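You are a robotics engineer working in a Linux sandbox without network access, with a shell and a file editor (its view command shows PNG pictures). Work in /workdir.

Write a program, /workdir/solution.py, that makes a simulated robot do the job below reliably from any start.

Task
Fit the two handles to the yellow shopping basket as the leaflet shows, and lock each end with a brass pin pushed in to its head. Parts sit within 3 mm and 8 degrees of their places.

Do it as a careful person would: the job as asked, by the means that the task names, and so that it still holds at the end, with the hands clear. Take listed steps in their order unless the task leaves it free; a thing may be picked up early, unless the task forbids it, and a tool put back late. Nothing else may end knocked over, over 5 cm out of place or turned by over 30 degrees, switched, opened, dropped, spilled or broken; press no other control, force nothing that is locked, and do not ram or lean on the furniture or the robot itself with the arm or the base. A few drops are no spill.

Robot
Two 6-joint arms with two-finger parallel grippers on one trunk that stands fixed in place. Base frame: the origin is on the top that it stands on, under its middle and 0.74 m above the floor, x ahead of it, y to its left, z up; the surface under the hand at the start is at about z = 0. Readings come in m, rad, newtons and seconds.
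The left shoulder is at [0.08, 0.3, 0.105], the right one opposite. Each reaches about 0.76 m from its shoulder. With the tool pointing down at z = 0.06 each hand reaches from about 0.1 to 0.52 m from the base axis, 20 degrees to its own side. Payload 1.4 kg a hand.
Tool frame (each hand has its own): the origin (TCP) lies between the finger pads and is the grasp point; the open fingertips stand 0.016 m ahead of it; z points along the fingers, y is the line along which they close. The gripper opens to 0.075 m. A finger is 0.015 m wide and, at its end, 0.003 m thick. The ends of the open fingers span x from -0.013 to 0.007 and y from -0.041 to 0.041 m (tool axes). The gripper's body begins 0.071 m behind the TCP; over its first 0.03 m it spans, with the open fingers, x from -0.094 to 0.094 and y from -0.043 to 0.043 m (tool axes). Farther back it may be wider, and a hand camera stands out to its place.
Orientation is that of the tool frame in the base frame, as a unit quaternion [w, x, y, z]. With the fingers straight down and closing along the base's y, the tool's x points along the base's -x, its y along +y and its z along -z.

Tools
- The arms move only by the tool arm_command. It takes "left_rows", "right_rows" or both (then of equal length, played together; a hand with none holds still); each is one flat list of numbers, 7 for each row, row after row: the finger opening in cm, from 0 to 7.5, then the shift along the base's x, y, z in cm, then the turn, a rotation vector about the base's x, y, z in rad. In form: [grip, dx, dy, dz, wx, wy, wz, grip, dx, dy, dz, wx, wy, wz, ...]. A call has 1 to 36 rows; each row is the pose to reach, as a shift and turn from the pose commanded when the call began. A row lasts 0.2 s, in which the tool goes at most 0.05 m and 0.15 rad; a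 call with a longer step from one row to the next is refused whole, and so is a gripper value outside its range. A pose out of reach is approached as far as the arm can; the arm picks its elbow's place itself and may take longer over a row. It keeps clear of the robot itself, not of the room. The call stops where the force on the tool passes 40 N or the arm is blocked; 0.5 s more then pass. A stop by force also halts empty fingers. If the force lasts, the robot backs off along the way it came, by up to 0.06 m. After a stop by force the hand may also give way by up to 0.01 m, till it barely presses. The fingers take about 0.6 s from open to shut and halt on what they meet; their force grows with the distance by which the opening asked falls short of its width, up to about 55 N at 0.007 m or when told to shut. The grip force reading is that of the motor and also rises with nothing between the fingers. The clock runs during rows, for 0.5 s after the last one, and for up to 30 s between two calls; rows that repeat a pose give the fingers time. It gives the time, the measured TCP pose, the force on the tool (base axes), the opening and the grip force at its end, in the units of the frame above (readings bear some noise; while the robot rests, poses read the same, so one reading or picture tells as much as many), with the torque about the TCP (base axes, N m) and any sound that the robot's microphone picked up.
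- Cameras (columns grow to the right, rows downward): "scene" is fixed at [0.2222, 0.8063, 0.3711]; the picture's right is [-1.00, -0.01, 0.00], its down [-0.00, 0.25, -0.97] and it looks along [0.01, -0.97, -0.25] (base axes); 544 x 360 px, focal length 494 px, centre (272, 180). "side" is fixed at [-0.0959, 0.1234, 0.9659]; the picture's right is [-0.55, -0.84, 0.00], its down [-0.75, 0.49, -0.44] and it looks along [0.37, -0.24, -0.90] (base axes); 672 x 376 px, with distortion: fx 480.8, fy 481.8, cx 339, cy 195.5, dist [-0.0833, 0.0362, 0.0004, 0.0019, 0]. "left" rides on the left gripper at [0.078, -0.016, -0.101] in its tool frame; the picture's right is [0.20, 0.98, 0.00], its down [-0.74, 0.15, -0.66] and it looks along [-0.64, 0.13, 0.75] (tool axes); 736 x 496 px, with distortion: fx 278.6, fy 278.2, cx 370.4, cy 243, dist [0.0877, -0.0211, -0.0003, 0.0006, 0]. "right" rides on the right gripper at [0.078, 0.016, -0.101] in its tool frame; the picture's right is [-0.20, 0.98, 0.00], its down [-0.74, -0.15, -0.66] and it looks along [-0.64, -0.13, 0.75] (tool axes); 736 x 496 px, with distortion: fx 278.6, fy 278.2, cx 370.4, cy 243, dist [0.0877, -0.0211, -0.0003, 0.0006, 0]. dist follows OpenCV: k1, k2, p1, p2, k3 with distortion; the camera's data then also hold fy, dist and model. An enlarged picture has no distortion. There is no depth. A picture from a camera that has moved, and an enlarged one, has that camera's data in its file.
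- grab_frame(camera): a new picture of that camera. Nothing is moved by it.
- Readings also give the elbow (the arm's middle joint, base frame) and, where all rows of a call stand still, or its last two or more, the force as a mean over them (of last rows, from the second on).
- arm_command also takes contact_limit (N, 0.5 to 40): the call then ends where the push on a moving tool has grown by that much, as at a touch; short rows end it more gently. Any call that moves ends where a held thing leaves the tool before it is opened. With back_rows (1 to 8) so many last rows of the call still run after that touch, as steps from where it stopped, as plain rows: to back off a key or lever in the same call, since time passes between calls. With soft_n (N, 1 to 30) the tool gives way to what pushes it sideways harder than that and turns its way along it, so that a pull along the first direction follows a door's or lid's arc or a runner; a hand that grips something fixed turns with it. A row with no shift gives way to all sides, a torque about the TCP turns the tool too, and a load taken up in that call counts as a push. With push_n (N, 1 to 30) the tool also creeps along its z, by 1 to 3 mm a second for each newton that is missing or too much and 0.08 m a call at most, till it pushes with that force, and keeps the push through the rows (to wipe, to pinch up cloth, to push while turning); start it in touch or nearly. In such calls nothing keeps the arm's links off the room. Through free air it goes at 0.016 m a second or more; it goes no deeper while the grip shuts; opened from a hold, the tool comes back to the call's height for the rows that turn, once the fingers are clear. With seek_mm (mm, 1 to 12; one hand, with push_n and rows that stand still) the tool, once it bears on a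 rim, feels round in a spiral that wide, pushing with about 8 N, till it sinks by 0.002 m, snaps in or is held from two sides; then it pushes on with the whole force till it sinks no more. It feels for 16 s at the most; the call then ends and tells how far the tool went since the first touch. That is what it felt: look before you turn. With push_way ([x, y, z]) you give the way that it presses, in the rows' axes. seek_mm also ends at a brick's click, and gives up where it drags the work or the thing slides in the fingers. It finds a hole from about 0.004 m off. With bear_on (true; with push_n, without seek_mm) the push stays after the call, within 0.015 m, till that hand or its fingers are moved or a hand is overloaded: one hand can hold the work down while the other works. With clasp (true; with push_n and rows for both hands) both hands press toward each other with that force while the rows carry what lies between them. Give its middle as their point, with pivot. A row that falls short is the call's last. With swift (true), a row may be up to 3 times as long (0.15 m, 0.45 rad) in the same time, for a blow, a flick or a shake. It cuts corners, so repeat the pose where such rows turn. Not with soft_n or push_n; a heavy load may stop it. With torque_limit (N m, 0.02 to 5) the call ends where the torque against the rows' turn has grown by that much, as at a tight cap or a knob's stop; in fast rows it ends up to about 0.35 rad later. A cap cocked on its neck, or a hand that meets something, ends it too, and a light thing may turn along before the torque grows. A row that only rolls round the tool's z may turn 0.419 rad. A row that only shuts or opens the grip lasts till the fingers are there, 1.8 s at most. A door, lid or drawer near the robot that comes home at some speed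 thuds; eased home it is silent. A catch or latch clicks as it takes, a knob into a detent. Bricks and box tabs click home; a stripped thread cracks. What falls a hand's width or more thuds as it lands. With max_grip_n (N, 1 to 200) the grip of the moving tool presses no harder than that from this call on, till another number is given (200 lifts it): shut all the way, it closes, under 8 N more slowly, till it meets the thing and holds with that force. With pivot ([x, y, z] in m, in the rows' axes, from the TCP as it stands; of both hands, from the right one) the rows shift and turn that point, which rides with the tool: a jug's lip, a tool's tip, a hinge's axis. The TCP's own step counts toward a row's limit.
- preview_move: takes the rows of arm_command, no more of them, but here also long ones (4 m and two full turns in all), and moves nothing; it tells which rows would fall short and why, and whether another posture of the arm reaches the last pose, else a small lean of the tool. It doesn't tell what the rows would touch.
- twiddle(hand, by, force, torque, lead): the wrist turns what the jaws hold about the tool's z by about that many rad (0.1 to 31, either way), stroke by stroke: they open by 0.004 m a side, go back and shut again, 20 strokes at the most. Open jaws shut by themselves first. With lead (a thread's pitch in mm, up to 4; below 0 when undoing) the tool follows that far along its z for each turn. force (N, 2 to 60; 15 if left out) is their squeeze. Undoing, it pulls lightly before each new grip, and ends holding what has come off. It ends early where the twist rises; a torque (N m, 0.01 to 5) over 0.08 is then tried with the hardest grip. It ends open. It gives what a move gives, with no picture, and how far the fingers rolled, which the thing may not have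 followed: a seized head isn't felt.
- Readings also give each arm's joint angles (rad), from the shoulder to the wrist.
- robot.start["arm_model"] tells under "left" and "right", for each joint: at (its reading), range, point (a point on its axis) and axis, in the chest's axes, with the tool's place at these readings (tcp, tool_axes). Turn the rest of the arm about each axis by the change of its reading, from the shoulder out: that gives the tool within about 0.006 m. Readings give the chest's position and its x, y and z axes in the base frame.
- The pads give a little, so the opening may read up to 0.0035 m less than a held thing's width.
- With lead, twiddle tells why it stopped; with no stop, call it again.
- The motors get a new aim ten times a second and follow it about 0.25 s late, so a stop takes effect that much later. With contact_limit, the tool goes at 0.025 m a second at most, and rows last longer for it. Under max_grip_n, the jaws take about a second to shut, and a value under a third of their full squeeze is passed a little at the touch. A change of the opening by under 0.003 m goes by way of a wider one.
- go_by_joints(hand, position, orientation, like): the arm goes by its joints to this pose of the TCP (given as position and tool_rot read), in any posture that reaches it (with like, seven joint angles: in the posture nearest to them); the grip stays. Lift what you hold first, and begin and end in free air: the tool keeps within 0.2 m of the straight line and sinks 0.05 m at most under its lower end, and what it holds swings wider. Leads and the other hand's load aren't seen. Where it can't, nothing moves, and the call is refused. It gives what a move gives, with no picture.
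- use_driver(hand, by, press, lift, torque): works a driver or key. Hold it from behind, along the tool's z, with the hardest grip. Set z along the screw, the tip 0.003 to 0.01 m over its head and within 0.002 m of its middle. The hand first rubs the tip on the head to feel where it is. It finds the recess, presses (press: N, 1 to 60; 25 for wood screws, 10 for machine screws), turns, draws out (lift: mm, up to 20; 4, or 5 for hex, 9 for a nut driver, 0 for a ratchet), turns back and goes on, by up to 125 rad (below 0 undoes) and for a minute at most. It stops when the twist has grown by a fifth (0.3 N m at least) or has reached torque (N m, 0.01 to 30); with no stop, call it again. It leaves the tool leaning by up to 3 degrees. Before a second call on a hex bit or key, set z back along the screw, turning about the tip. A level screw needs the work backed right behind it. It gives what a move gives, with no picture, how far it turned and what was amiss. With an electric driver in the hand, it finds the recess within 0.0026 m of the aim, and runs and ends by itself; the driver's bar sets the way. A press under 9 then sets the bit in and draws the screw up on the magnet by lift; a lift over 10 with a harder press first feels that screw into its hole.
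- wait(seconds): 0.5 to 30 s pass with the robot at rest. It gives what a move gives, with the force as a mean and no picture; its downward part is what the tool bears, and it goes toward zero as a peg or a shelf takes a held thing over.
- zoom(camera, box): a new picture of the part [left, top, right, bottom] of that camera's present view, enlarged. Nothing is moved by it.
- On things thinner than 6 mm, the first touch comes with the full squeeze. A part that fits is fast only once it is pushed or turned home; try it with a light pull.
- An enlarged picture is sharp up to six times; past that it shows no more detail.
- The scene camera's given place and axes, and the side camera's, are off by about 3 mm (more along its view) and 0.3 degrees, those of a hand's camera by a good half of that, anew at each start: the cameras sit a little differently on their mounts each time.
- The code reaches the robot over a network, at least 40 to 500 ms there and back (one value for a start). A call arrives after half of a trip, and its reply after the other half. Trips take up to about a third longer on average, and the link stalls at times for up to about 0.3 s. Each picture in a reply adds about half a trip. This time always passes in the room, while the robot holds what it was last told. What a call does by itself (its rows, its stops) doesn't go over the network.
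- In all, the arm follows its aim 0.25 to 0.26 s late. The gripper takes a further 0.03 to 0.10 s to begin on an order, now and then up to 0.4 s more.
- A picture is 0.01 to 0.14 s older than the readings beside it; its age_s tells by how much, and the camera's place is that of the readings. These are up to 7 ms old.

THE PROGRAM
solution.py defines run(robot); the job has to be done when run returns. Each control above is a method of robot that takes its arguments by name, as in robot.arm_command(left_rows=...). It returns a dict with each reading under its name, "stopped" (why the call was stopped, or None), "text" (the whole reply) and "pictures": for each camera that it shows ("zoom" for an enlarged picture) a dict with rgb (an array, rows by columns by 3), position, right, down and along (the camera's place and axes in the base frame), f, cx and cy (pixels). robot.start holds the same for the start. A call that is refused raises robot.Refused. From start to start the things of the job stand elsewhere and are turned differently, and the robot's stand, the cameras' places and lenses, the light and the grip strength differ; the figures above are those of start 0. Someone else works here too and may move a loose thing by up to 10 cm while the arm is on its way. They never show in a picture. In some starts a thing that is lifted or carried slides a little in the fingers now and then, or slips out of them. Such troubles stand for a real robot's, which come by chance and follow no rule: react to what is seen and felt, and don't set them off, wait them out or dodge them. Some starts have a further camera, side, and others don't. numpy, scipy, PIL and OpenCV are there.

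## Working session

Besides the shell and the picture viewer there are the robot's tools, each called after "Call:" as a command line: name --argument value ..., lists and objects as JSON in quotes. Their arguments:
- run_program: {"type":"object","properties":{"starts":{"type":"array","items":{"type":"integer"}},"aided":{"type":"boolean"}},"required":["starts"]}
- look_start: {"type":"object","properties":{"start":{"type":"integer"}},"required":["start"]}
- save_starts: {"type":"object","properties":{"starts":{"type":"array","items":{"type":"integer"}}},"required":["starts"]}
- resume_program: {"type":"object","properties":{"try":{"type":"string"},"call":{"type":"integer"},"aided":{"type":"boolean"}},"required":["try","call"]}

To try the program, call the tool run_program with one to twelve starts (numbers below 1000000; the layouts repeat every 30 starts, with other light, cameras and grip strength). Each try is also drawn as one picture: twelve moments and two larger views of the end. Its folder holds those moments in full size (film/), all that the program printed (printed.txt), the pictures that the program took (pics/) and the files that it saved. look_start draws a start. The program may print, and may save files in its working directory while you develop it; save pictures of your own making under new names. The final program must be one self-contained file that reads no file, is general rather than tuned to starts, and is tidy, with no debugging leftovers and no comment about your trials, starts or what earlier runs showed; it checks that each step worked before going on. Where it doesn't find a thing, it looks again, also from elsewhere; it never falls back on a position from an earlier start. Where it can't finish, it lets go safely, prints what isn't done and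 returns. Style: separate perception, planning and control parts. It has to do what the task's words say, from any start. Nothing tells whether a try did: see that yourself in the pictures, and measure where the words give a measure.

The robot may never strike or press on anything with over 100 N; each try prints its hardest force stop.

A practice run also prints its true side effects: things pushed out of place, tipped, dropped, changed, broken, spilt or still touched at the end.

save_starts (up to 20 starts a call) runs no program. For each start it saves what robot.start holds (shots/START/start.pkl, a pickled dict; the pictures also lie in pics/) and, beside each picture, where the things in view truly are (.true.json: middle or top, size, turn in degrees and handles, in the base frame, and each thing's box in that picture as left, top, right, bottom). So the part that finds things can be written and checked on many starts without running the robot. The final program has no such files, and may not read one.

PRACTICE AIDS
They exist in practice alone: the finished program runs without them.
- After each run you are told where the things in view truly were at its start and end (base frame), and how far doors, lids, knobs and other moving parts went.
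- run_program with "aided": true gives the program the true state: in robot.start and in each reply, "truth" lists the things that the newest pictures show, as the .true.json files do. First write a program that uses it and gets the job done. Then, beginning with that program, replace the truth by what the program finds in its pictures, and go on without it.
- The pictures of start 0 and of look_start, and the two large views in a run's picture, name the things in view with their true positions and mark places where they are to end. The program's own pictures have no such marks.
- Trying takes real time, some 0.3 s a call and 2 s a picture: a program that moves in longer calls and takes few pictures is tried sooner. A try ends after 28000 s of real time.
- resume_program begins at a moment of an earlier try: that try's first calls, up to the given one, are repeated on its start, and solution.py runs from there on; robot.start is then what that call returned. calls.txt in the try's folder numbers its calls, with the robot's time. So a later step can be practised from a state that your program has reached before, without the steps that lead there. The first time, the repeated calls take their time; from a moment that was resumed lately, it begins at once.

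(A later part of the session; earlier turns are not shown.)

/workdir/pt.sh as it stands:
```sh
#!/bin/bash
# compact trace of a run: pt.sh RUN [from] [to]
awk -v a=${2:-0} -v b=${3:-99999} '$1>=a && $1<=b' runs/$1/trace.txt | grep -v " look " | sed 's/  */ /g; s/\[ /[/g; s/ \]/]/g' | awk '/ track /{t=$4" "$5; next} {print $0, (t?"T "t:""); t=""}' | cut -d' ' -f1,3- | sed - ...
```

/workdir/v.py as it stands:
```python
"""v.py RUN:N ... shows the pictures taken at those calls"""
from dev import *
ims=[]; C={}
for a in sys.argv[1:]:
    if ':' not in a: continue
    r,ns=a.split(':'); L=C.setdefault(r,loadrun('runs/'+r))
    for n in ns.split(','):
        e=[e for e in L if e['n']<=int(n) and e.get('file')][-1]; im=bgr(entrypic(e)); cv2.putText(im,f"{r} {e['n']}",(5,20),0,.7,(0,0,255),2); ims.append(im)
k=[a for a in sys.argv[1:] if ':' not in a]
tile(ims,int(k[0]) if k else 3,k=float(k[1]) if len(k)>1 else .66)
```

Call:
run_program --starts '[8,9,10,11,13,14,15,16,17,19]' --aided true

```text
start 8: the program ran to its end; ended at 907 s after 564 calls; force stops 0; side effects: none; picture: runs/025_start8/film.png
truly, at the start (base frame, m): shopping basket middle [0.267, 0.088, 0.055], turned -92.0 degrees; basket handle middle [0.226, 0.291, 0.065], turned -85.0 degrees; brass pin middle [0.149, 0.216, 0.006], turned -119.0 degrees; brass pin middle [0.26, 0.224, 0.006], turned -3.0 degrees; basket handle middle [0.14, -0.067, 0.065], turned -82.0 degrees; brass pin middle [0.407, -0.071, 0.006], turned 12.0 degrees; leaflet middle [0.558, 0.173, 0.133], turned -95.0 degrees; handle holder middle [0.224, 0.316, 0.012], turned -85.0 degrees; wing nut middle [0.275, 0.445, 0.01], turned -20.0 degrees; strap guide middle [0.215, 0.42, 0.017], turned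 -90.0 degrees; brass spacer middle [0.215, 0.475, 0.011], turned -90.0 degrees; wing nut middle [0.275, 0.52, 0.01], turned -70.0 degrees; roller middle [0.15, 0.435, 0.011], turned -90.0 degrees; brass spacer middle [0.215, 0.525, 0.011], turned -90.0 degrees; roller middle [0.15, 0.505, 0.011], turned -90.0 degrees; handle holder middle [0.144, -0.092, 0.012], turned -82.0 degrees
truly, at the end (base frame, m): shopping basket middle [0.269, 0.091, 0.055], turned -88.0 degrees; basket handle middle [0.267, 0.172, 0.133], turned -88.0 degrees; brass pin middle [0.316, 0.181, 0.089], turned -179.0 degrees; brass pin middle [0.216, 0.179, 0.089], turned 179.0 degrees; basket handle middle [0.271, 0.011, 0.133], turned -88.0 degrees; handle holder middle [0.224, 0.316, 0.012], turned -85.0 degrees; strap guide middle [0.215, 0.42, 0.017], turned -90.0 degrees; wing nut middle [0.275, 0.445, 0.01], turned -20.0 degrees; brass spacer middle [0.215, 0.475, 0.011], turned -90.0 degrees; roller middle [0.15, 0.435, 0.011], turned -90.0 degrees; wing nut middle [0.275, 0.52, 0.01], turned -70.0 degrees; brass spacer middle [0.215, 0.525, 0.011], turned -90.0 degrees; roller middle [0.15, 0.505, 0.011], turned -90.0 degrees; leaflet middle [0.558, 0.173, 0.133], turned -95.0 degrees; handle holder middle [0.144, -0.092, 0.012], turned -82.0 degrees
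Trouble: the fingers did not get a proper hold. 355
Both handles are fitted and locked.
real 1345 s cpu 144 calls 564 sim 906.7

start 9: the program ran to its end; ended at 918 s after 621 calls; force stops 0; side effects: none; picture: runs/025_start9/film.png
truly, at the start (base frame, m): shopping basket middle [0.326, -0.049, 0.055], turned 73.0 degrees; basket handle middle [0.3, 0.175, 0.065], turned -91.0 degrees; brass pin middle [0.158, 0.151, 0.006], turned -139.0 degrees; brass pin middle [0.378, 0.108, 0.006], turned -99.0 degrees; basket handle middle [0.368, -0.256, 0.065], turned -114.0 degrees; brass pin middle [0.31, -0.189, 0.006], turned -103.0 degrees; handle holder middle [0.358, -0.278, 0.012], turned -114.0 degrees; wing nut middle [0.325, 0.295, 0.01], turned -20.0 degrees; wing nut middle [0.325, 0.37, 0.01], turned -70.0 degrees; strap guide middle [0.265, 0.27, 0.017], turned -90.0 degrees; brass spacer middle [0.265, 0.325, 0.011], turned -90.0 degrees; handle holder middle [0.3, 0.2, 0.012], turned -91.0 degrees; brass spacer middle [0.265, 0.375, 0.011], turned -90.0 degrees; roller middle [0.2, 0.285, 0.011], turned -90.0 degrees; roller middle [0.2, 0.355, 0.011], turned -90.0 degrees; cover plate middle [0.376, 0.56, 0.017], turned -90.0 degrees
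truly, at the end (base frame, m): shopping basket middle [0.328, -0.052, 0.055], turned 73.0 degrees; basket handle middle [0.353, 0.025, 0.133], turned -107.0 degrees; brass pin middle [0.308, 0.048, 0.089], turned 150.0 degrees; basket handle middle [0.304, -0.129, 0.133], turned -107.0 degrees; brass pin middle [0.403, 0.017, 0.089], turned 161.0 degrees; strap guide middle [0.265, 0.27, 0.017], turned -90.0 degrees; brass spacer middle [0.265, 0.325, 0.011], turned -90.0 degrees; brass spacer middle [0.265, 0.375, 0.011], turned -90.0 degrees; wing nut middle [0.325, 0.295, 0.01], turned -20.0 degrees; wing nut middle [0.325, 0.37, 0.01], turned -70.0 degrees; roller middle [0.2, 0.355, 0.011], turned -90.0 degrees; roller middle [0.2, 0.285, 0.011], turned -90.0 degrees; handle holder middle [0.358, -0.278, 0.012], turned -114.0 degrees; handle holder middle [0.3, 0.2, 0.012], turned -91.0 degrees; straightener base middle [0.26, 0.572, 0.03], turned -90.0 degrees; cover plate middle [0.376, 0.56, 0.017], turned -90.0 degrees
Trouble: a pin is no longer where it was. 350
Trouble: the fingers did not get a proper hold. 415
Both handles are fitted and locked.
real 1397 s cpu 132 calls 621 sim 917.9

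start 10: the program ran to its end; ended at 726 s after 421 calls; force stops 0; side effects: none; picture: runs/025_start10/film.png
truly, at the start (base frame, m): shopping basket middle [0.197, -0.026, 0.055], turned 4.0 degrees; basket handle middle [0.26, 0.135, 0.065], turned -90.0 degrees; brass pin middle [0.361, 0.285, 0.006], turned 13.0 degrees; basket handle middle [0.236, -0.25, 0.065], turned -87.0 degrees; brass pin middle [0.199, -0.186, 0.006], turned 89.0 degrees; brass pin middle [0.302, -0.335, 0.005], turned 98.0 degrees; wing nut middle [0.325, 0.295, 0.01], turned -20.0 degrees; wing nut middle [0.325, 0.37, 0.01], turned -70.0 degrees; strap guide middle [0.265, 0.27, 0.017], turned -90.0 degrees; brass spacer middle [0.265, 0.325, 0.011], turned -90.0 degrees; brass spacer middle [0.265, 0.375, 0.011], turned -90.0 degrees; handle holder middle [0.238, -0.275, 0.012], turned -87.0 degrees; handle holder middle [0.26, 0.16, 0.012], turned -90.0 degrees; roller middle [0.2, 0.285, 0.011], turned -90.0 degrees; roller middle [0.2, 0.355, 0.011], turned -90.0 degrees; cover plate middle [0.376, 0.56, 0.017], turned -90.0 degrees
truly, at the end (base frame, m): shopping basket middle [0.22, -0.025, 0.055], turned 0.0 degrees; basket handle middle [0.301, -0.025, 0.133], turned 180.0 degrees; brass pin middle [0.069, 0.061, 0.006], turned -169.0 degrees; brass pin middle [0.129, 0.025, 0.088], turned 82.0 degrees; basket handle middle [0.139, -0.026, 0.133], turned 0.0 degrees; brass pin middle [0.132, -0.075, 0.089], turned -86.0 degrees; brass pin middle [0.302, -0.335, 0.005], turned 98.0 degrees; strap guide middle [0.265, 0.27, 0.017], turned -90.0 degrees; brass spacer middle [0.265, 0.325, 0.011], turned -90.0 degrees; handle holder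 middle [0.238, -0.275, 0.012], turned -87.0 degrees; brass spacer middle [0.265, 0.375, 0.011], turned -90.0 degrees; wing nut middle [0.325, 0.295, 0.01], turned -20.0 degrees; wing nut middle [0.325, 0.37, 0.01], turned -70.0 degrees; roller middle [0.2, 0.285, 0.011], turned -90.0 degrees; roller middle [0.2, 0.355, 0.011], turned -90.0 degrees; handle holder middle [0.26, 0.16, 0.012], turned -90.0 degrees
Trouble: the fingers did not get a proper hold. 178
Trouble: no way to go on was found. 333
Trouble: no way to go on was found. 377
Trouble: no way to go on was found. 420
Not done: 0 of 2 handles and 3 of 4 pins.
real 1095 s cpu 137 calls 421 sim 726.0

start 11: the program ran to its end; ended at 579 s after 326 calls; force stops 0; side effects: none; picture: runs/025_start11/film.png
truly, at the start (base frame, m): shopping basket middle [0.223, -0.03, 0.055], turned -116.0 degrees; basket handle middle [0.26, 0.135, 0.065], turned -90.0 degrees; brass pin middle [0.143, 0.204, 0.006], turned -120.0 degrees; brass pin middle [0.456, 0.138, 0.006], turned 45.0 degrees; basket handle middle [0.23, -0.204, 0.065], turned -84.0 degrees; brass pin middle [0.355, -0.215, 0.006], turned -119.0 degrees; brass pin middle [0.336, -0.342, 0.006], turned 121.0 degrees; wing nut middle [0.325, 0.295, 0.01], turned -20.0 degrees; wing nut middle [0.325, 0.37, 0.01], turned -70.0 degrees; strap guide middle [0.265, 0.27, 0.017], turned -90.0 degrees; brass spacer middle [0.265, 0.325, 0.011], turned -90.0 degrees; brass spacer middle [0.265, 0.375, 0.011], turned -90.0 degrees; handle holder middle [0.233, -0.229, 0.012], turned -84.0 degrees; handle holder middle [0.26, 0.16, 0.012], turned -90.0 degrees; leaflet middle [0.534, -0.12, 0.133], turned -95.0 degrees;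 roller middle [0.2, 0.285, 0.011], turned -90.0 degrees
truly, at the end (base frame, m): shopping basket middle [0.232, -0.02, 0.055], turned -113.0 degrees; basket handle middle [0.263, 0.055, 0.133], turned -113.0 degrees; brass pin middle [0.143, 0.204, 0.006], turned -120.0 degrees; brass pin middle [0.456, 0.138, 0.006], turned 45.0 degrees; basket handle middle [0.247, -0.244, 0.028], turned -111.0 degrees; brass pin middle [0.355, -0.215, 0.006], turned -119.0 degrees; brass pin middle [0.336, -0.342, 0.006], turned 121.0 degrees; strap guide middle [0.265, 0.27, 0.017], turned -90.0 degrees; brass spacer middle [0.265, 0.325, 0.011], turned -90.0 degrees; brass spacer middle [0.265, 0.375, 0.011], turned -90.0 degrees; wing nut middle [0.325, 0.295, 0.01], turned -20.0 degrees; wing nut middle [0.325, 0.37, 0.01], turned -70.0 degrees; roller middle [0.2, 0.355, 0.011], turned -90.0 degrees; roller middle [0.2, 0.285, 0.011], turned -90.0 degrees; handle holder middle [0.233, -0.221, 0.012], turned -82.0 degrees; handle holder middle [0.26, 0.16, 0.012], turned -90.0 degrees
Trouble: a handle does not go into its sockets. 135
Trouble: a handle is no longer where it was. 188
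Trouble: a handle is no longer where it was. 233
Trouble: a handle was not found. 325
Not done: 1 of 2 handles and 4 of 4 pins.
real 883 s cpu 117 calls 326 sim 578.6

start 13: the program ran to its end; ended at 681 s after 497 calls; force stops 0; side effects: none; picture: runs/025_start13/film.png
truly, at the start (base frame, m): shopping basket middle [0.325, -0.06, 0.055], turned -60.0 degrees; basket handle middle [0.26, 0.135, 0.065], turned -90.0 degrees; brass pin middle [0.312, 0.231, 0.006], turned 69.0 degrees; brass pin middle [0.352, 0.15, 0.006], turned -160.0 degrees; basket handle middle [0.233, -0.248, 0.065], turned -74.0 degrees; brass pin middle [0.143, -0.115, 0.006], turned -45.0 degrees; brass pin middle [0.439, -0.265, 0.006], turned 50.0 degrees; wing nut middle [0.325, 0.295, 0.01], turned -20.0 degrees; wing nut middle [0.325, 0.37, 0.01], turned -70.0 degrees; strap guide middle [0.265, 0.27, 0.017], turned -90.0 degrees; brass spacer middle [0.265, 0.325, 0.011], turned -90.0 degrees; brass spacer middle [0.265, 0.375, 0.011], turned -90.0 degrees; handle holder middle [0.24, -0.272, 0.012], turned -74.0 degrees; handle holder middle [0.26, 0.16, 0.012], turned -90.0 degrees; roller middle [0.2, 0.285, 0.011], turned -90.0 degrees; roller middle [0.2, 0.355, 0.011], turned -90.0 degrees
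truly, at the end (base frame, m): shopping basket middle [0.33, -0.064, 0.055], turned -56.0 degrees; basket handle middle [0.285, 0.003, 0.133], turned -56.0 degrees; brass pin middle [0.322, 0.037, 0.089], turned -148.0 degrees; brass pin middle [0.239, -0.018, 0.089], turned -151.0 degrees; basket handle middle [0.374, -0.131, 0.133], turned -56.0 degrees; brass pin middle [0.42, -0.11, 0.089], turned 34.0 degrees; brass pin middle [0.337, -0.165, 0.089], turned 35.0 degrees; strap guide middle [0.265, 0.27, 0.017], turned -90.0 degrees; brass spacer middle [0.265, 0.325, 0.011], turned -90.0 degrees; brass spacer middle [0.265, 0.375, 0.011], turned -90.0 degrees; handle holder middle [0.24, -0.272, 0.012], turned -74.0 degrees; roller middle [0.2, 0.355, 0.011], turned -90.0 degrees; wing nut middle [0.325, 0.37, 0.01], turned -70.0 degrees; roller middle [0.2, 0.285, 0.011], turned -90.0 degrees; wing nut middle [0.325, 0.295, 0.01], turned -20.0 degrees; handle holder middle [0.26, 0.16, 0.012], turned -90.0 degrees
Both handles are fitted and locked.
real 1041 s cpu 103 calls 497 sim 681.1

start 14: the program ran to its end; ended at 995 s after 573 calls; force stops 0; side effects: none; picture: runs/025_start14/film.png
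truly, at the start (base frame, m): shopping basket middle [0.173, -0.023, 0.055], turned 178.0 degrees; basket handle middle [0.209, 0.164, 0.065], turned -96.0 degrees; brass pin middle [0.329, 0.26, 0.006], turned -38.0 degrees; brass pin middle [0.355, 0.138, 0.006], turned -37.0 degrees; basket handle middle [0.227, -0.205, 0.065], turned -106.0 degrees; brass pin middle [0.139, -0.188, 0.005], turned 166.0 degrees; brass pin middle [0.366, -0.111, 0.006], turned -17.0 degrees; wing nut middle [0.325, 0.345, 0.01], turned -20.0 degrees; strap guide middle [0.265, 0.32, 0.017], turned -90.0 degrees; wing nut middle [0.325, 0.42, 0.01], turned -70.0 degrees; brass spacer middle [0.265, 0.375, 0.011], turned -90.0 degrees; brass spacer middle [0.265, 0.425, 0.011], turned -90.0 degrees; handle holder middle [0.22, -0.229, 0.012], turned -106.0 degrees; roller middle [0.2, 0.335, 0.011], turned -90.0 degrees; handle holder middle [0.211, 0.189, 0.012], turned -96.0 degrees; roller middle [0.2, 0.405, 0.011], turned -90.0 degrees
truly, at the end (base frame, m): shopping basket middle [0.21, -0.013, 0.055], turned -177.0 degrees; basket handle middle [0.129, -0.018, 0.133], turned -177.0 degrees; brass pin middle [0.325, 0.263, 0.005], turned -18.0 degrees; brass pin middle [0.355, 0.138, 0.006], turned -37.0 degrees; basket handle middle [0.291, -0.009, 0.133], turned 3.0 degrees; brass pin middle [0.139, -0.188, 0.005], turned 166.0 degrees; brass pin middle [0.124, -0.068, 0.089], turned -87.0 degrees; strap guide middle [0.265, 0.32, 0.017], turned -90.0 degrees; brass spacer middle [0.265, 0.375, 0.011], turned -90.0 degrees; wing nut middle [0.325, 0.345, 0.01], turned -20.0 degrees; roller middle [0.2, 0.335, 0.011], turned -90.0 degrees; brass spacer middle [0.265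, 0.425, 0.011], turned -90.0 degrees; wing nut middle [0.325, 0.42, 0.01], turned -70.0 degrees; roller middle [0.2, 0.405, 0.011], turned -90.0 degrees; handle holder middle [0.22, -0.229, 0.012], turned -106.0 degrees; handle holder middle [0.211, 0.189, 0.012], turned -96.0 degrees
Trouble: the basket is not in sight. 221
Trouble: the pin cannot reach its hole as it is held. 408
Trouble: the pin cannot reach its hole as it is held. 477
Trouble: the basket is not in sight. 558
Not done: 0 of 2 handles and 3 of 4 pins.
real 1486 s cpu 230 calls 573 sim 995.2

start 15: the program ran to its end; ended at 522 s after 375 calls; force stops 0; side effects: none; picture: runs/025_start15/film.png
truly, at the start (base frame, m): shopping basket middle [0.356, -0.139, 0.055], turned -46.0 degrees; basket handle middle [0.239, 0.047, 0.065], turned -91.0 degrees; brass pin middle [0.102, 0.054, 0.006], turned 84.0 degrees; brass pin middle [0.386, 0.048, 0.006], turned 149.0 degrees; basket handle middle [0.241, -0.324, 0.065], turned -97.0 degrees; brass pin middle [0.314, -0.485, 0.006], turned -4.0 degrees; brass pin middle [0.444, -0.386, 0.006], turned 97.0 degrees; wing nut middle [0.325, 0.27, 0.01], turned -70.0 degrees; wing nut middle [0.325, 0.195, 0.01], turned -20.0 degrees; brass spacer middle [0.265, 0.275, 0.011], turned -90.0 degrees; brass spacer middle [0.265, 0.225, 0.011], turned -90.0 degrees; cover plate middle [0.376, 0.46, 0.017], turned -90.0 degrees; plate rest middle [0.375, 0.46, 0.007], turned -90.0 degrees; handle holder middle [0.238, -0.349, 0.012], turned -97.0 degrees; strap guide middle [0.265, 0.17, 0.017], turned -90.0 degrees; roller middle [0.2, 0.255, 0.011], turned -90.0 degrees
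truly, at the end (base frame, m): shopping basket middle [0.358, -0.138, 0.055], turned -46.0 degrees; basket handle middle [0.414, -0.196, 0.133], turned -45.0 degrees; brass pin middle [0.456, -0.166, 0.089], turned 43.0 degrees; brass pin middle [0.26, -0.109, 0.089], turned -136.0 degrees; basket handle middle [0.301, -0.08, 0.133], turned -46.0 degrees; brass pin middle [0.384, -0.236, 0.089], turned 46.0 degrees; brass pin middle [0.332, -0.04, 0.089], turned -136.0 degrees; handle holder middle [0.238, -0.349, 0.012], turned -97.0 degrees; brass spacer middle [0.265, 0.275, 0.011], turned -90.0 degrees; wing nut middle [0.325, 0.27, 0.01], turned -70.0 degrees; brass spacer middle [0.265, 0.225, 0.011], turned -90.0 degrees; roller middle [0.2, 0.255, 0.011], turned -90.0 degrees; strap guide middle [0.265, 0.17, 0.017], turned -90.0 degrees; wing nut middle [0.325, 0.195, 0.01], turned -20.0 degrees; straightener base middle [0.26, 0.472, 0.03], turned -90.0 degrees; cover plate middle [0.376, 0.46, 0.017], turned -90.0 degrees
Both handles are fitted and locked.
real 863 s cpu 94 calls 375 sim 521.6

start 16: the program ran to its end; ended at 680 s after 485 calls; force stops 0; side effects: none; picture: runs/025_start16/film.png
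truly, at the start (base frame, m): shopping basket middle [0.206, -0.044, 0.055], turned -83.0 degrees; basket handle middle [0.165, 0.112, 0.065], turned -87.0 degrees; brass pin middle [0.284, 0.212, 0.006], turned -15.0 degrees; brass pin middle [0.281, 0.117, 0.006], turned -133.0 degrees; basket handle middle [0.188, -0.21, 0.065], turned -91.0 degrees; brass pin middle [0.204, -0.33, 0.006], turned 75.0 degrees; brass pin middle [0.339, -0.282, 0.006], turned -93.0 degrees; wing nut middle [0.325, 0.295, 0.01], turned -20.0 degrees; wing nut middle [0.325, 0.37, 0.01], turned -70.0 degrees; strap guide middle [0.265, 0.27, 0.017], turned -90.0 degrees; brass spacer middle [0.265, 0.325, 0.011], turned -90.0 degrees; leaflet middle [0.5, -0.117, 0.133], turned -90.0 degrees; roller middle [0.2, 0.285, 0.011], turned -90.0 degrees; handle holder middle [0.188, -0.235, 0.012], turned -91.0 degrees; cover plate middle [0.376, 0.56, 0.017], turned -90.0 degrees; plate rest middle [0.375, 0.56, 0.007], turned -90.0 degrees
truly, at the end (base frame, m): shopping basket middle [0.212, -0.049, 0.055], turned -79.0 degrees; basket handle middle [0.197, 0.031, 0.133], turned -79.0 degrees; brass pin middle [0.147, 0.029, 0.089], turned -167.0 degrees; brass pin middle [0.244, 0.049, 0.089], turned -168.0 degrees; basket handle middle [0.227, -0.128, 0.133], turned -79.0 degrees; brass pin middle [0.277, -0.126, 0.089], turned 11.0 degrees; brass pin middle [0.179, -0.145, 0.089], turned 12.0 degrees; strap guide middle [0.265, 0.27, 0.017], turned -90.0 degrees; brass spacer middle [0.265, 0.325, 0.011], turned -90.0 degrees; wing nut middle [0.325, 0.295, 0.01], turned -20.0 degrees; roller middle [0.2, 0.285, 0.011], turned -90.0 degrees; handle holder middle [0.188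, -0.235, 0.012], turned -91.0 degrees; handle holder middle [0.164, 0.137, 0.012], turned -87.0 degrees; leaflet middle [0.5, -0.117, 0.133], turned -90.0 degrees
Trouble: the fingers did not get a proper hold. 338
Both handles are fitted and locked.
real 1078 s cpu 106 calls 485 sim 680.3

start 17: the program ran to its end; ended at 826 s after 540 calls; force stops 0; side effects: none; picture: runs/025_start17/film.png
truly, at the start (base frame, m): shopping basket middle [0.21, -0.066, 0.055], turned 88.0 degrees; basket handle middle [0.202, 0.1, 0.065], turned -83.0 degrees; brass pin middle [0.151, 0.225, 0.006], turned 83.0 degrees; brass pin middle [0.36, -0.063, 0.006], turned 58.0 degrees; basket handle middle [0.26, -0.215, 0.065], turned -90.0 degrees; brass pin middle [0.254, -0.34, 0.006], turned -49.0 degrees; brass pin middle [0.372, -0.191, 0.006], turned -21.0 degrees; wing nut middle [0.325, 0.295, 0.01], turned -20.0 degrees; wing nut middle [0.325, 0.37, 0.01], turned -70.0 degrees; strap guide middle [0.265, 0.27, 0.017], turned -90.0 degrees; brass spacer middle [0.265, 0.325, 0.011], turned -90.0 degrees; brass spacer middle [0.265, 0.375, 0.011], turned -90.0 degrees; leaflet middle [0.512, -0.152, 0.133], turned -91.0 degrees; handle holder middle [0.26, -0.24, 0.012], turned -90.0 degrees; roller middle [0.2, 0.285, 0.011], turned -90.0 degrees; roller middle [0.2, 0.355, 0.011], turned -90.0 degrees
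truly, at the end (base frame, m): shopping basket middle [0.206, -0.061, 0.055], turned 95.0 degrees; basket handle middle [0.199, 0.02, 0.133], turned -85.0 degrees; brass pin middle [0.149, 0.024, 0.089], turned -172.0 degrees; brass pin middle [0.328, -0.093, 0.006], turned 33.0 degrees; basket handle middle [0.213, -0.141, 0.133], turned -85.0 degrees; brass pin middle [0.263, -0.145, 0.089], turned 4.0 degrees; strap guide middle [0.265, 0.27, 0.017], turned -90.0 degrees; brass spacer middle [0.265, 0.325, 0.011], turned -90.0 degrees; brass spacer middle [0.265, 0.375, 0.011], turned -90.0 degrees; roller middle [0.2, 0.355, 0.011], turned -90.0 degrees; wing nut middle [0.325, 0.37, 0.01], turned -70.0 degrees; handle holder middle [0.26, -0.24, 0.012], turned -90.0 degrees; wing nut middle [0.325, 0.295, 0.01], turned -20.0 degrees; roller middle [0.2, 0.285, 0.011], turned -90.0 degrees; leaflet middle [0.512, -0.152, 0.133], turned -91.0 degrees; handle holder middle [0.199, 0.124, 0.012], turned -82.0 degrees
Trouble: the fingers did not get a proper hold. 390
Trouble: the fingers did not get a proper hold. 463
Trouble: a pin was not found. 503
Trouble: a pin was not found. 540
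Not done: 0 of 2 handles and 1 of 4 pins.
real 1264 s cpu 142 calls 540 sim 825.8

start 19: the program ran to its end; ended at 844 s after 397 calls; force stops 2, the hardest at 49 N; side effects: mill guide tipped; mill guide was pushed out of place; mill roller was pushed out of place; mill roller was pushed out of place; mill spacer was pushed out of place; handle block is still touched; picture: runs/025_start19/film.png
truly, at the start (base frame, m): shopping basket middle [0.255, 0.007, 0.055], turned -61.0 degrees; basket handle middle [0.26, 0.185, 0.065], turned -90.0 degrees; brass pin middle [0.058, 0.139, 0.006], turned -148.0 degrees; brass pin middle [0.392, 0.19, 0.006], turned -14.0 degrees; basket handle middle [0.26, -0.165, 0.065], turned -90.0 degrees; brass pin middle [0.105, -0.156, 0.006], turned -42.0 degrees; brass pin middle [0.436, -0.233, 0.006], turned 85.0 degrees; wing nut middle [0.325, 0.345, 0.01], turned -20.0 degrees; strap guide middle [0.265, 0.32, 0.017], turned -90.0 degrees; wing nut middle [0.325, 0.42, 0.01], turned -70.0 degrees; brass spacer middle [0.265, 0.375, 0.011], turned -90.0 degrees; handle holder middle [0.26, 0.21, 0.012], turned -90.0 degrees; handle holder middle [0.26, -0.19, 0.012], turned -90.0 degrees; brass spacer middle [0.265, 0.425, 0.011], turned -90.0 degrees; roller middle [0.2, 0.335, 0.011], turned -90.0 degrees; roller middle [0.2, 0.405, 0.011], turned -90.0 degrees
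truly, at the end (base frame, m): shopping basket middle [0.214, 0.317, 0.067], turned 11.0 degrees; basket handle middle [0.298, 0.384, 0.294], turned 3.0 degrees; brass pin middle [0.058, 0.139, 0.006], turned -148.0 degrees; brass pin middle [0.392, 0.19, 0.006], turned -14.0 degrees; basket handle middle [0.261, -0.164, 0.065], turned -90.0 degrees; brass pin middle [0.105, -0.156, 0.006], turned -42.0 degrees; brass pin middle [0.436, -0.233, 0.006], turned 85.0 degrees; roller middle [0.27, 0.382, 0.011], turned -94.0 degrees; brass spacer middle [0.292, 0.393, 0.011], turned -58.0 degrees; wing nut middle [0.332, 0.344, 0.01], turned -43.0 degrees; strap guide middle [0.334, 0.382, 0.011], turned -63.0 degrees; brass spacer middle [0.265, 0.425, 0.011], turned -90.0 degrees; wing nut middle [0.325, 0.42, 0.01], turned -70.0 degrees; roller middle [0.195, 0.477, 0.011], turned -86.0 degrees; handle holder middle [0.26, -0.19, 0.012], turned -90.0 degrees; handle holder middle [0.119, 0.175, 0.047], turned 38.0 degrees
Trouble: the left arm was stopped: out of reach. 176
While clearing the left hand: the left arm was stopped: out of reach.
While clearing the left hand: the left arm was stopped: out of reach.
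Trouble: the basket is not in sight. 238
While clearing the left hand: the left arm was stopped: stopped in row 3 (left hand): the force on the tool passed its limit at 49 N (the readings are from after the stop); the commanded pose is now the measured one.
Trouble: no place to look from. 304
While clearing the left hand: the left arm was stopped: out of reach.
Trouble: the basket is not in sight. 377
While clearing the left hand: the left arm was stopped: stopped in row 2 (left hand): the force on the tool passed its limit at 48 N (the readings are from after the stop); the commanded pose is now the measured one.
Not done: 2 of 2 handles and 4 of 4 pins.
real 1679 s cpu 298 calls 397 sim 843.7
```

```bash
cd /workdir && for p in 8:355 9:415 10:178 16:338 17:390 17:463; do s=${p%:*}; n=${p#*:}; echo "== $p"; W=130 ./pt.sh 025_start$s $((n-35)) $n | tac | sed '/STEP/q' | tac; done; python v.py 025_start8:342,345 025_start9:400,404 025_start16:324,328 025_start17:377,380 4 0.52
```

```text
== 8:355
338 STEP shift_pin 1.0 room -1.0 [24.8 -5.7 15.5 -155.1 -7.3 41.5] penalty 0.0168 
342 pin 1.00 92 [252.7 210. 6.9 -0.2 0.2 85.6] 
345 pin 1.00 90 [252.3 210.2 6.9 -0.2 0.2 85.6] 
353 down rise -1.1 lag 5.1 [1.5 -0.2 0.] [0.8 0.3 4.5] 
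354 gap 0.0 of 0.0049 
355 TROUBLE the fingers did not get a proper hold 
== 9:415
392 STEP insert_pin 1.0 room 0.0181 [-12. 2.3 13.2 -3.8 146.5 -12.8] penalty 0.0039 
395 pin 1.00 99 [118.1 67.2 6.7 -0.1 -0.2 -58.3] 
400 pin 0.90 77 [119. 67.5 7.2 0.1 0.1 -58.1] 
406 down rise 2.0 lag 5.4 [3.6 1. -0.] [0.1 0.1 0.3] 
413 down rise 1.7 lag 5.9 [-1.1 0.3 -0.] [-0.5 0.1 0.5] 
414 gap 0.0002 of 0.0108 
415 TROUBLE the fingers did not get a proper hold 
== 10:178
161 STEP insert_pin 1.0 room 0.0196 [-7.1 0. 11.3 179. -0. 18.8] penalty 0.0006 
165 pin 0.99 101 [354.5 290.1 5.7 0. -0. 104.2] 
168 pin 0.00 0 [0. 0. 0. 0. 0. 0.] 
176 down rise -0.0 lag 5.3 [-0.1 0. 0.] [-0.6 -0.7 3.3] 
177 gap 0.0 of 0.0108 
178 TROUBLE the fingers did not get a proper hold 
== 16:338
322 STEP insert_pin 1.0 room 0.0155 [-10.8 2.4 13.9 -3.3 151.5 -13.3] penalty 0.0066 
325 pin 0.98 96 [281.6 205.5 3.8 0.2 -0.2 74.] 
329 pin 0.85 82 [280.8 204.9 4.5 0. -0. 73.8] 
336 down rise 0.5 lag 4.3 [0. -0.5 0.] [1. 0. 1.1] 
337 gap 0.0 of 0.0108 
338 TROUBLE the fingers did not get a proper hold 
== 17:390
362 STEP shift_pin 1.0 room -1.0 [7.6 -5.4 14.7 -148.9 -10.9 61.7] penalty 0.0177 
365 pin 0.99 96 [367.4 -77.3 8.8 -0.3 0.2 146.5] 
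370 pin 0.96 86 [369.7 -77.7 7.5 -0.3 0.2 147.4] 
377 down rise 0.9 lag 4.5 [-2.3 1.3 -0.1] [-0.2 -0.2 2.9] 
381 down rise 4.0 lag 5.2 [-7.1 2.9 0.7] [0.5 0.1 -0.5] 
388 down rise 2.2 lag 4.9 [3. -0.9 -0.1] [1.8 -2.1 0.3] 
389 gap 0.0 of 0.0108 
390 TROUBLE the fingers did not get a proper hold 
== 17:463
433 STEP shift_pin 1.0 room -1.0 [7.6 -5.4 14.7 -148.9 -10.9 61.7] penalty 0.0177 
436 pin 1.00 95 [371.4 -79.8 9.2 -0.4 0.1 148.3] 
441 pin 0.96 88 [373.4 -81.7 7.7 -0.3 0.1 149.2] 
446 down rise 4.0 lag 4.0 [-7.8 6.1 1.4] [0.1 -0.1 0.6] 
454 down rise 1.5 lag 4.7 [4.5 -3.2 -0.] [0.1 -0.6 0.7] 
461 down rise 1.7 lag 4.9 [-1. 1.7 -0.2] [1.9 1.2 4.1] 
462 gap 0.0 of 0.0108 
463 TROUBLE the fingers did not get a proper hold 
```

View /workdir/tmp/a.png

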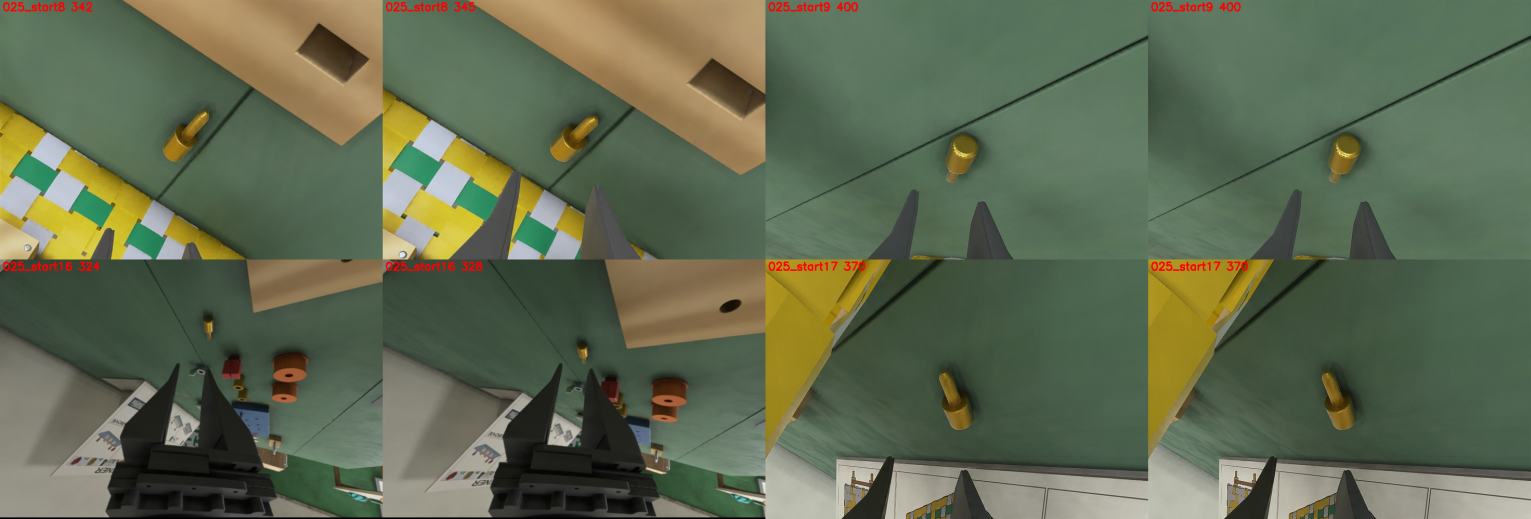

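```bash
cd /workdir && wc -l src/*.py && cat src/10_base.py src/20_models.py
```

```text
    74 src/10_base.py
    66 src/20_models.py
   242 src/30_picture.py
   152 src/32_basket.py
   163 src/34_parts.py
   158 src/36_table.py
   111 src/50_kinematics.py
   256 src/52_paths.py
    89 src/55_calibration.py
    86 src/56_views.py
    84 src/58_scene.py
   105 src/60_grips.py
   240 src/62_plans.py
   196 src/70_arm.py
   255 src/75_lookout.py
   324 src/80_steps.py
   139 src/90_job.py
  2740 total
"""Fits two handles to a woven basket and locks their four ends with brass pins."""

import copy
import itertools
from dataclasses import dataclass, field, replace

import cv2
import numpy as np
from scipy.spatial.transform import Rotation

# =============================================================================
# Rigid motions
# =============================================================================

MM = 0.001
EX, EY, EZ = np.eye(3)
CUBE = np.array(list(itertools.product((-1, 1), repeat=3)))


def turn(rotvec):
    return Rotation.from_rotvec(np.array(rotvec, float)).as_matrix()


def rotvec(matrix):
    return Rotation.from_matrix(matrix[..., :3, :3]).as_rotvec()


def pose(position=(0, 0, 0), rotation=np.eye(3)):
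    result = np.eye(4)
    result[:3, :3], result[:3, 3] = rotation, position
    return result


def upright(x, y, yaw, z=0.0):
    return pose((x, y, z), turn(yaw * EZ))


def inverse(frame):
    return np.linalg.inv(frame)


def carry(frame, points):
    """The points, given in the frame, in the axes that the frame is given in."""
    return np.asarray(points) @ frame[:3, :3].T + frame[:3, 3]


def nudge(step):
    """The motion of a six-vector: shift, then rotation vector."""
    return pose(step[:3], turn(step[3:]))


def six(frame):
    return np.r_[frame[:3, 3], rotvec(frame)]


def shifted(frame, shift):
    return pose(shift) @ frame


def yaw_of(frame):
    return np.arctan2(frame[1, 0], frame[0, 0])


def wrap(angle, period=2 * np.pi):
    return (angle + period / 2) % period - period / 2


def unit(vector):
    return vector / np.maximum(np.linalg.norm(vector, axis=-1, keepdims=True), 1e-12)


def length(vector):
    return np.linalg.norm(vector, axis=-1)


# =============================================================================
# The parts and the gripper
# =============================================================================

YELLOW, WHITE, GREEN, TABLE = range(4)
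COLOURS = np.array([(190, 158, 14), (170, 170, 168), (18, 120, 62), (95, 128, 95)], float)

# Basket: origin under its middle, x along the long walls, sockets on the walls at +y and -y.
PITCH, STRAP = 17.5 * MM, 15 * MM
BASKET_HALF = np.array([6 * PITCH, 4 * PITCH])
BASKET_HEIGHT, WEAVE_FOOT = 110 * MM, 2 * MM
SOCKET_X, SOCKET_HALF_WIDTH = 50 * MM, 12.25 * MM
SOCKET_BACK, SLOT_Y, SOCKET_FACE = 72 * MM, 80.5 * MM, 89.5 * MM
SOCKET_FOOT, HOLE_Z, SOCKET_TOP = 68 * MM, 88.5 * MM, 106.5 * MM
LEG_WIDTH, HANDLE_THICKNESS, ARCH_Z, HANDLE_HEIGHT = 14 * MM, 7 * MM, 62 * MM, 119 * MM
SEATED_Z, STORED_Z = 73.5 * MM, 5 * MM
HEAD_RADIUS, HEAD_HALF, SHANK_RADIUS, PIN_TIP = 5.4 * MM, 6.9 * MM, 2.45 * MM, 23.5 * MM
HOLDER_SIZE, HOLDER_OFFSET = np.array([144, 90, 24]) * MM, 25 * MM
LEAFLET_HALF, LEAFLET_SLOPE, LEAFLET_LEAN = 0.21, 0.3, 0.47


def socket_boxes():
    """Low and high corners of the four sockets."""
    for x, side in itertools.product((-SOCKET_X, SOCKET_X), (-1, 1)):
        ys = sorted((side * SOCKET_BACK, side * SOCKET_FACE))
        yield (np.array([x - SOCKET_HALF_WIDTH, ys[0], SOCKET_FOOT]), np.array([x + SOCKET_HALF_WIDTH, ys[1], SOCKET_TOP]))


def weave_cells():
    """Each crossing of straps: middle, normal, the upper strap's direction and colour, the lower one's colour."""
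    stripes = [(YELLOW, YELLOW, WHITE, WHITE), (WHITE, WHITE, YELLOW, YELLOW)]
    rows = (YELLOW, GREEN, YELLOW, YELLOW, GREEN, GREEN)
    for i, j in itertools.product(range(12), range(8)):
        middle = np.array([(i - 5.5) * PITCH, (j - 3.5) * PITCH, WEAVE_FOOT + 0.5 * MM])
        across, along = stripes[0][i % 4], stripes[1][j % 4]
        yield (middle, EZ, EY, across, along) if (i + j) % 2 else (middle, EZ, EX, along, across)
    for axis, side, outer in itertools.product((0, 1), (-1, 1), (True, False)):
        run, out, count = (EX, EY)[axis], side * (EY, EX)[axis], (12, 8)[axis]
        normal = out if outer else -out
        for i, k in itertools.product(range(count), range(6)):
            rim = k == 5
            middle = ((i - (count - 1) / 2) * PITCH * run + BASKET_HALF[1 - axis] * out
                      + ((k + 0.5) * PITCH + WEAVE_FOOT) * EZ + (1.7 if rim else 0.7) * MM * normal)
            upright_on_top = (i % 2 == 0) == (side > 0) if rim else ((i + k) % 2 == 0) == outer
            if upright_on_top:
                yield middle, normal, EZ, stripes[axis][i % 4], rows[k]
            else:
                yield middle, normal, run, rows[k], rows[k] if rim else stripes[axis][i % 4]


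# Gripper, in tool axes: convex pieces of one finger, with y counted from its pad.
FINGER_PIECES = [MM * np.array(piece) for piece in (
    [(5.5, 0, 16), (-5, 0, 16), (5.5, 3, 16), (-5, 3, 16), (5.5, 0, -6), (-27, 0, -6), (5.5, 6, -6), (-27, 6, -6)],
    [(5.5, 0, -6), (-27, 0, -6), (5.5, 6, -6), (-27, 6, -6), (5.5, 0, -62), (5.5, 26, -62), (5.5, 25, -46),
     (-52, 0, -29), (-52, 17, -29), (-52, 0, -62), (-52, 26, -62)],
    [(-52, 0, -29), (-52, 17, -29), (-52, 0, -62), (-52, 26, -62), (-94, 0, -46), (-94, 26, -46), (-94, 0, -71),
     (-94, 26, -71)])]
PALM = MM * np.array(list(itertools.product((-94, 8), (-45, 45), (-61, -92))))
CARRIAGE = MM * np.array(list(itertools.product((-94, 8), (0, 27), (-61, -72))))


def gripper_pieces(gap):
    fingers = [(piece + gap / 2 * EY) * (1, side, 1) for piece in [*FINGER_PIECES, CARRIAGE] for side in (-1, 1)]
    return [*fingers, PALM]
```

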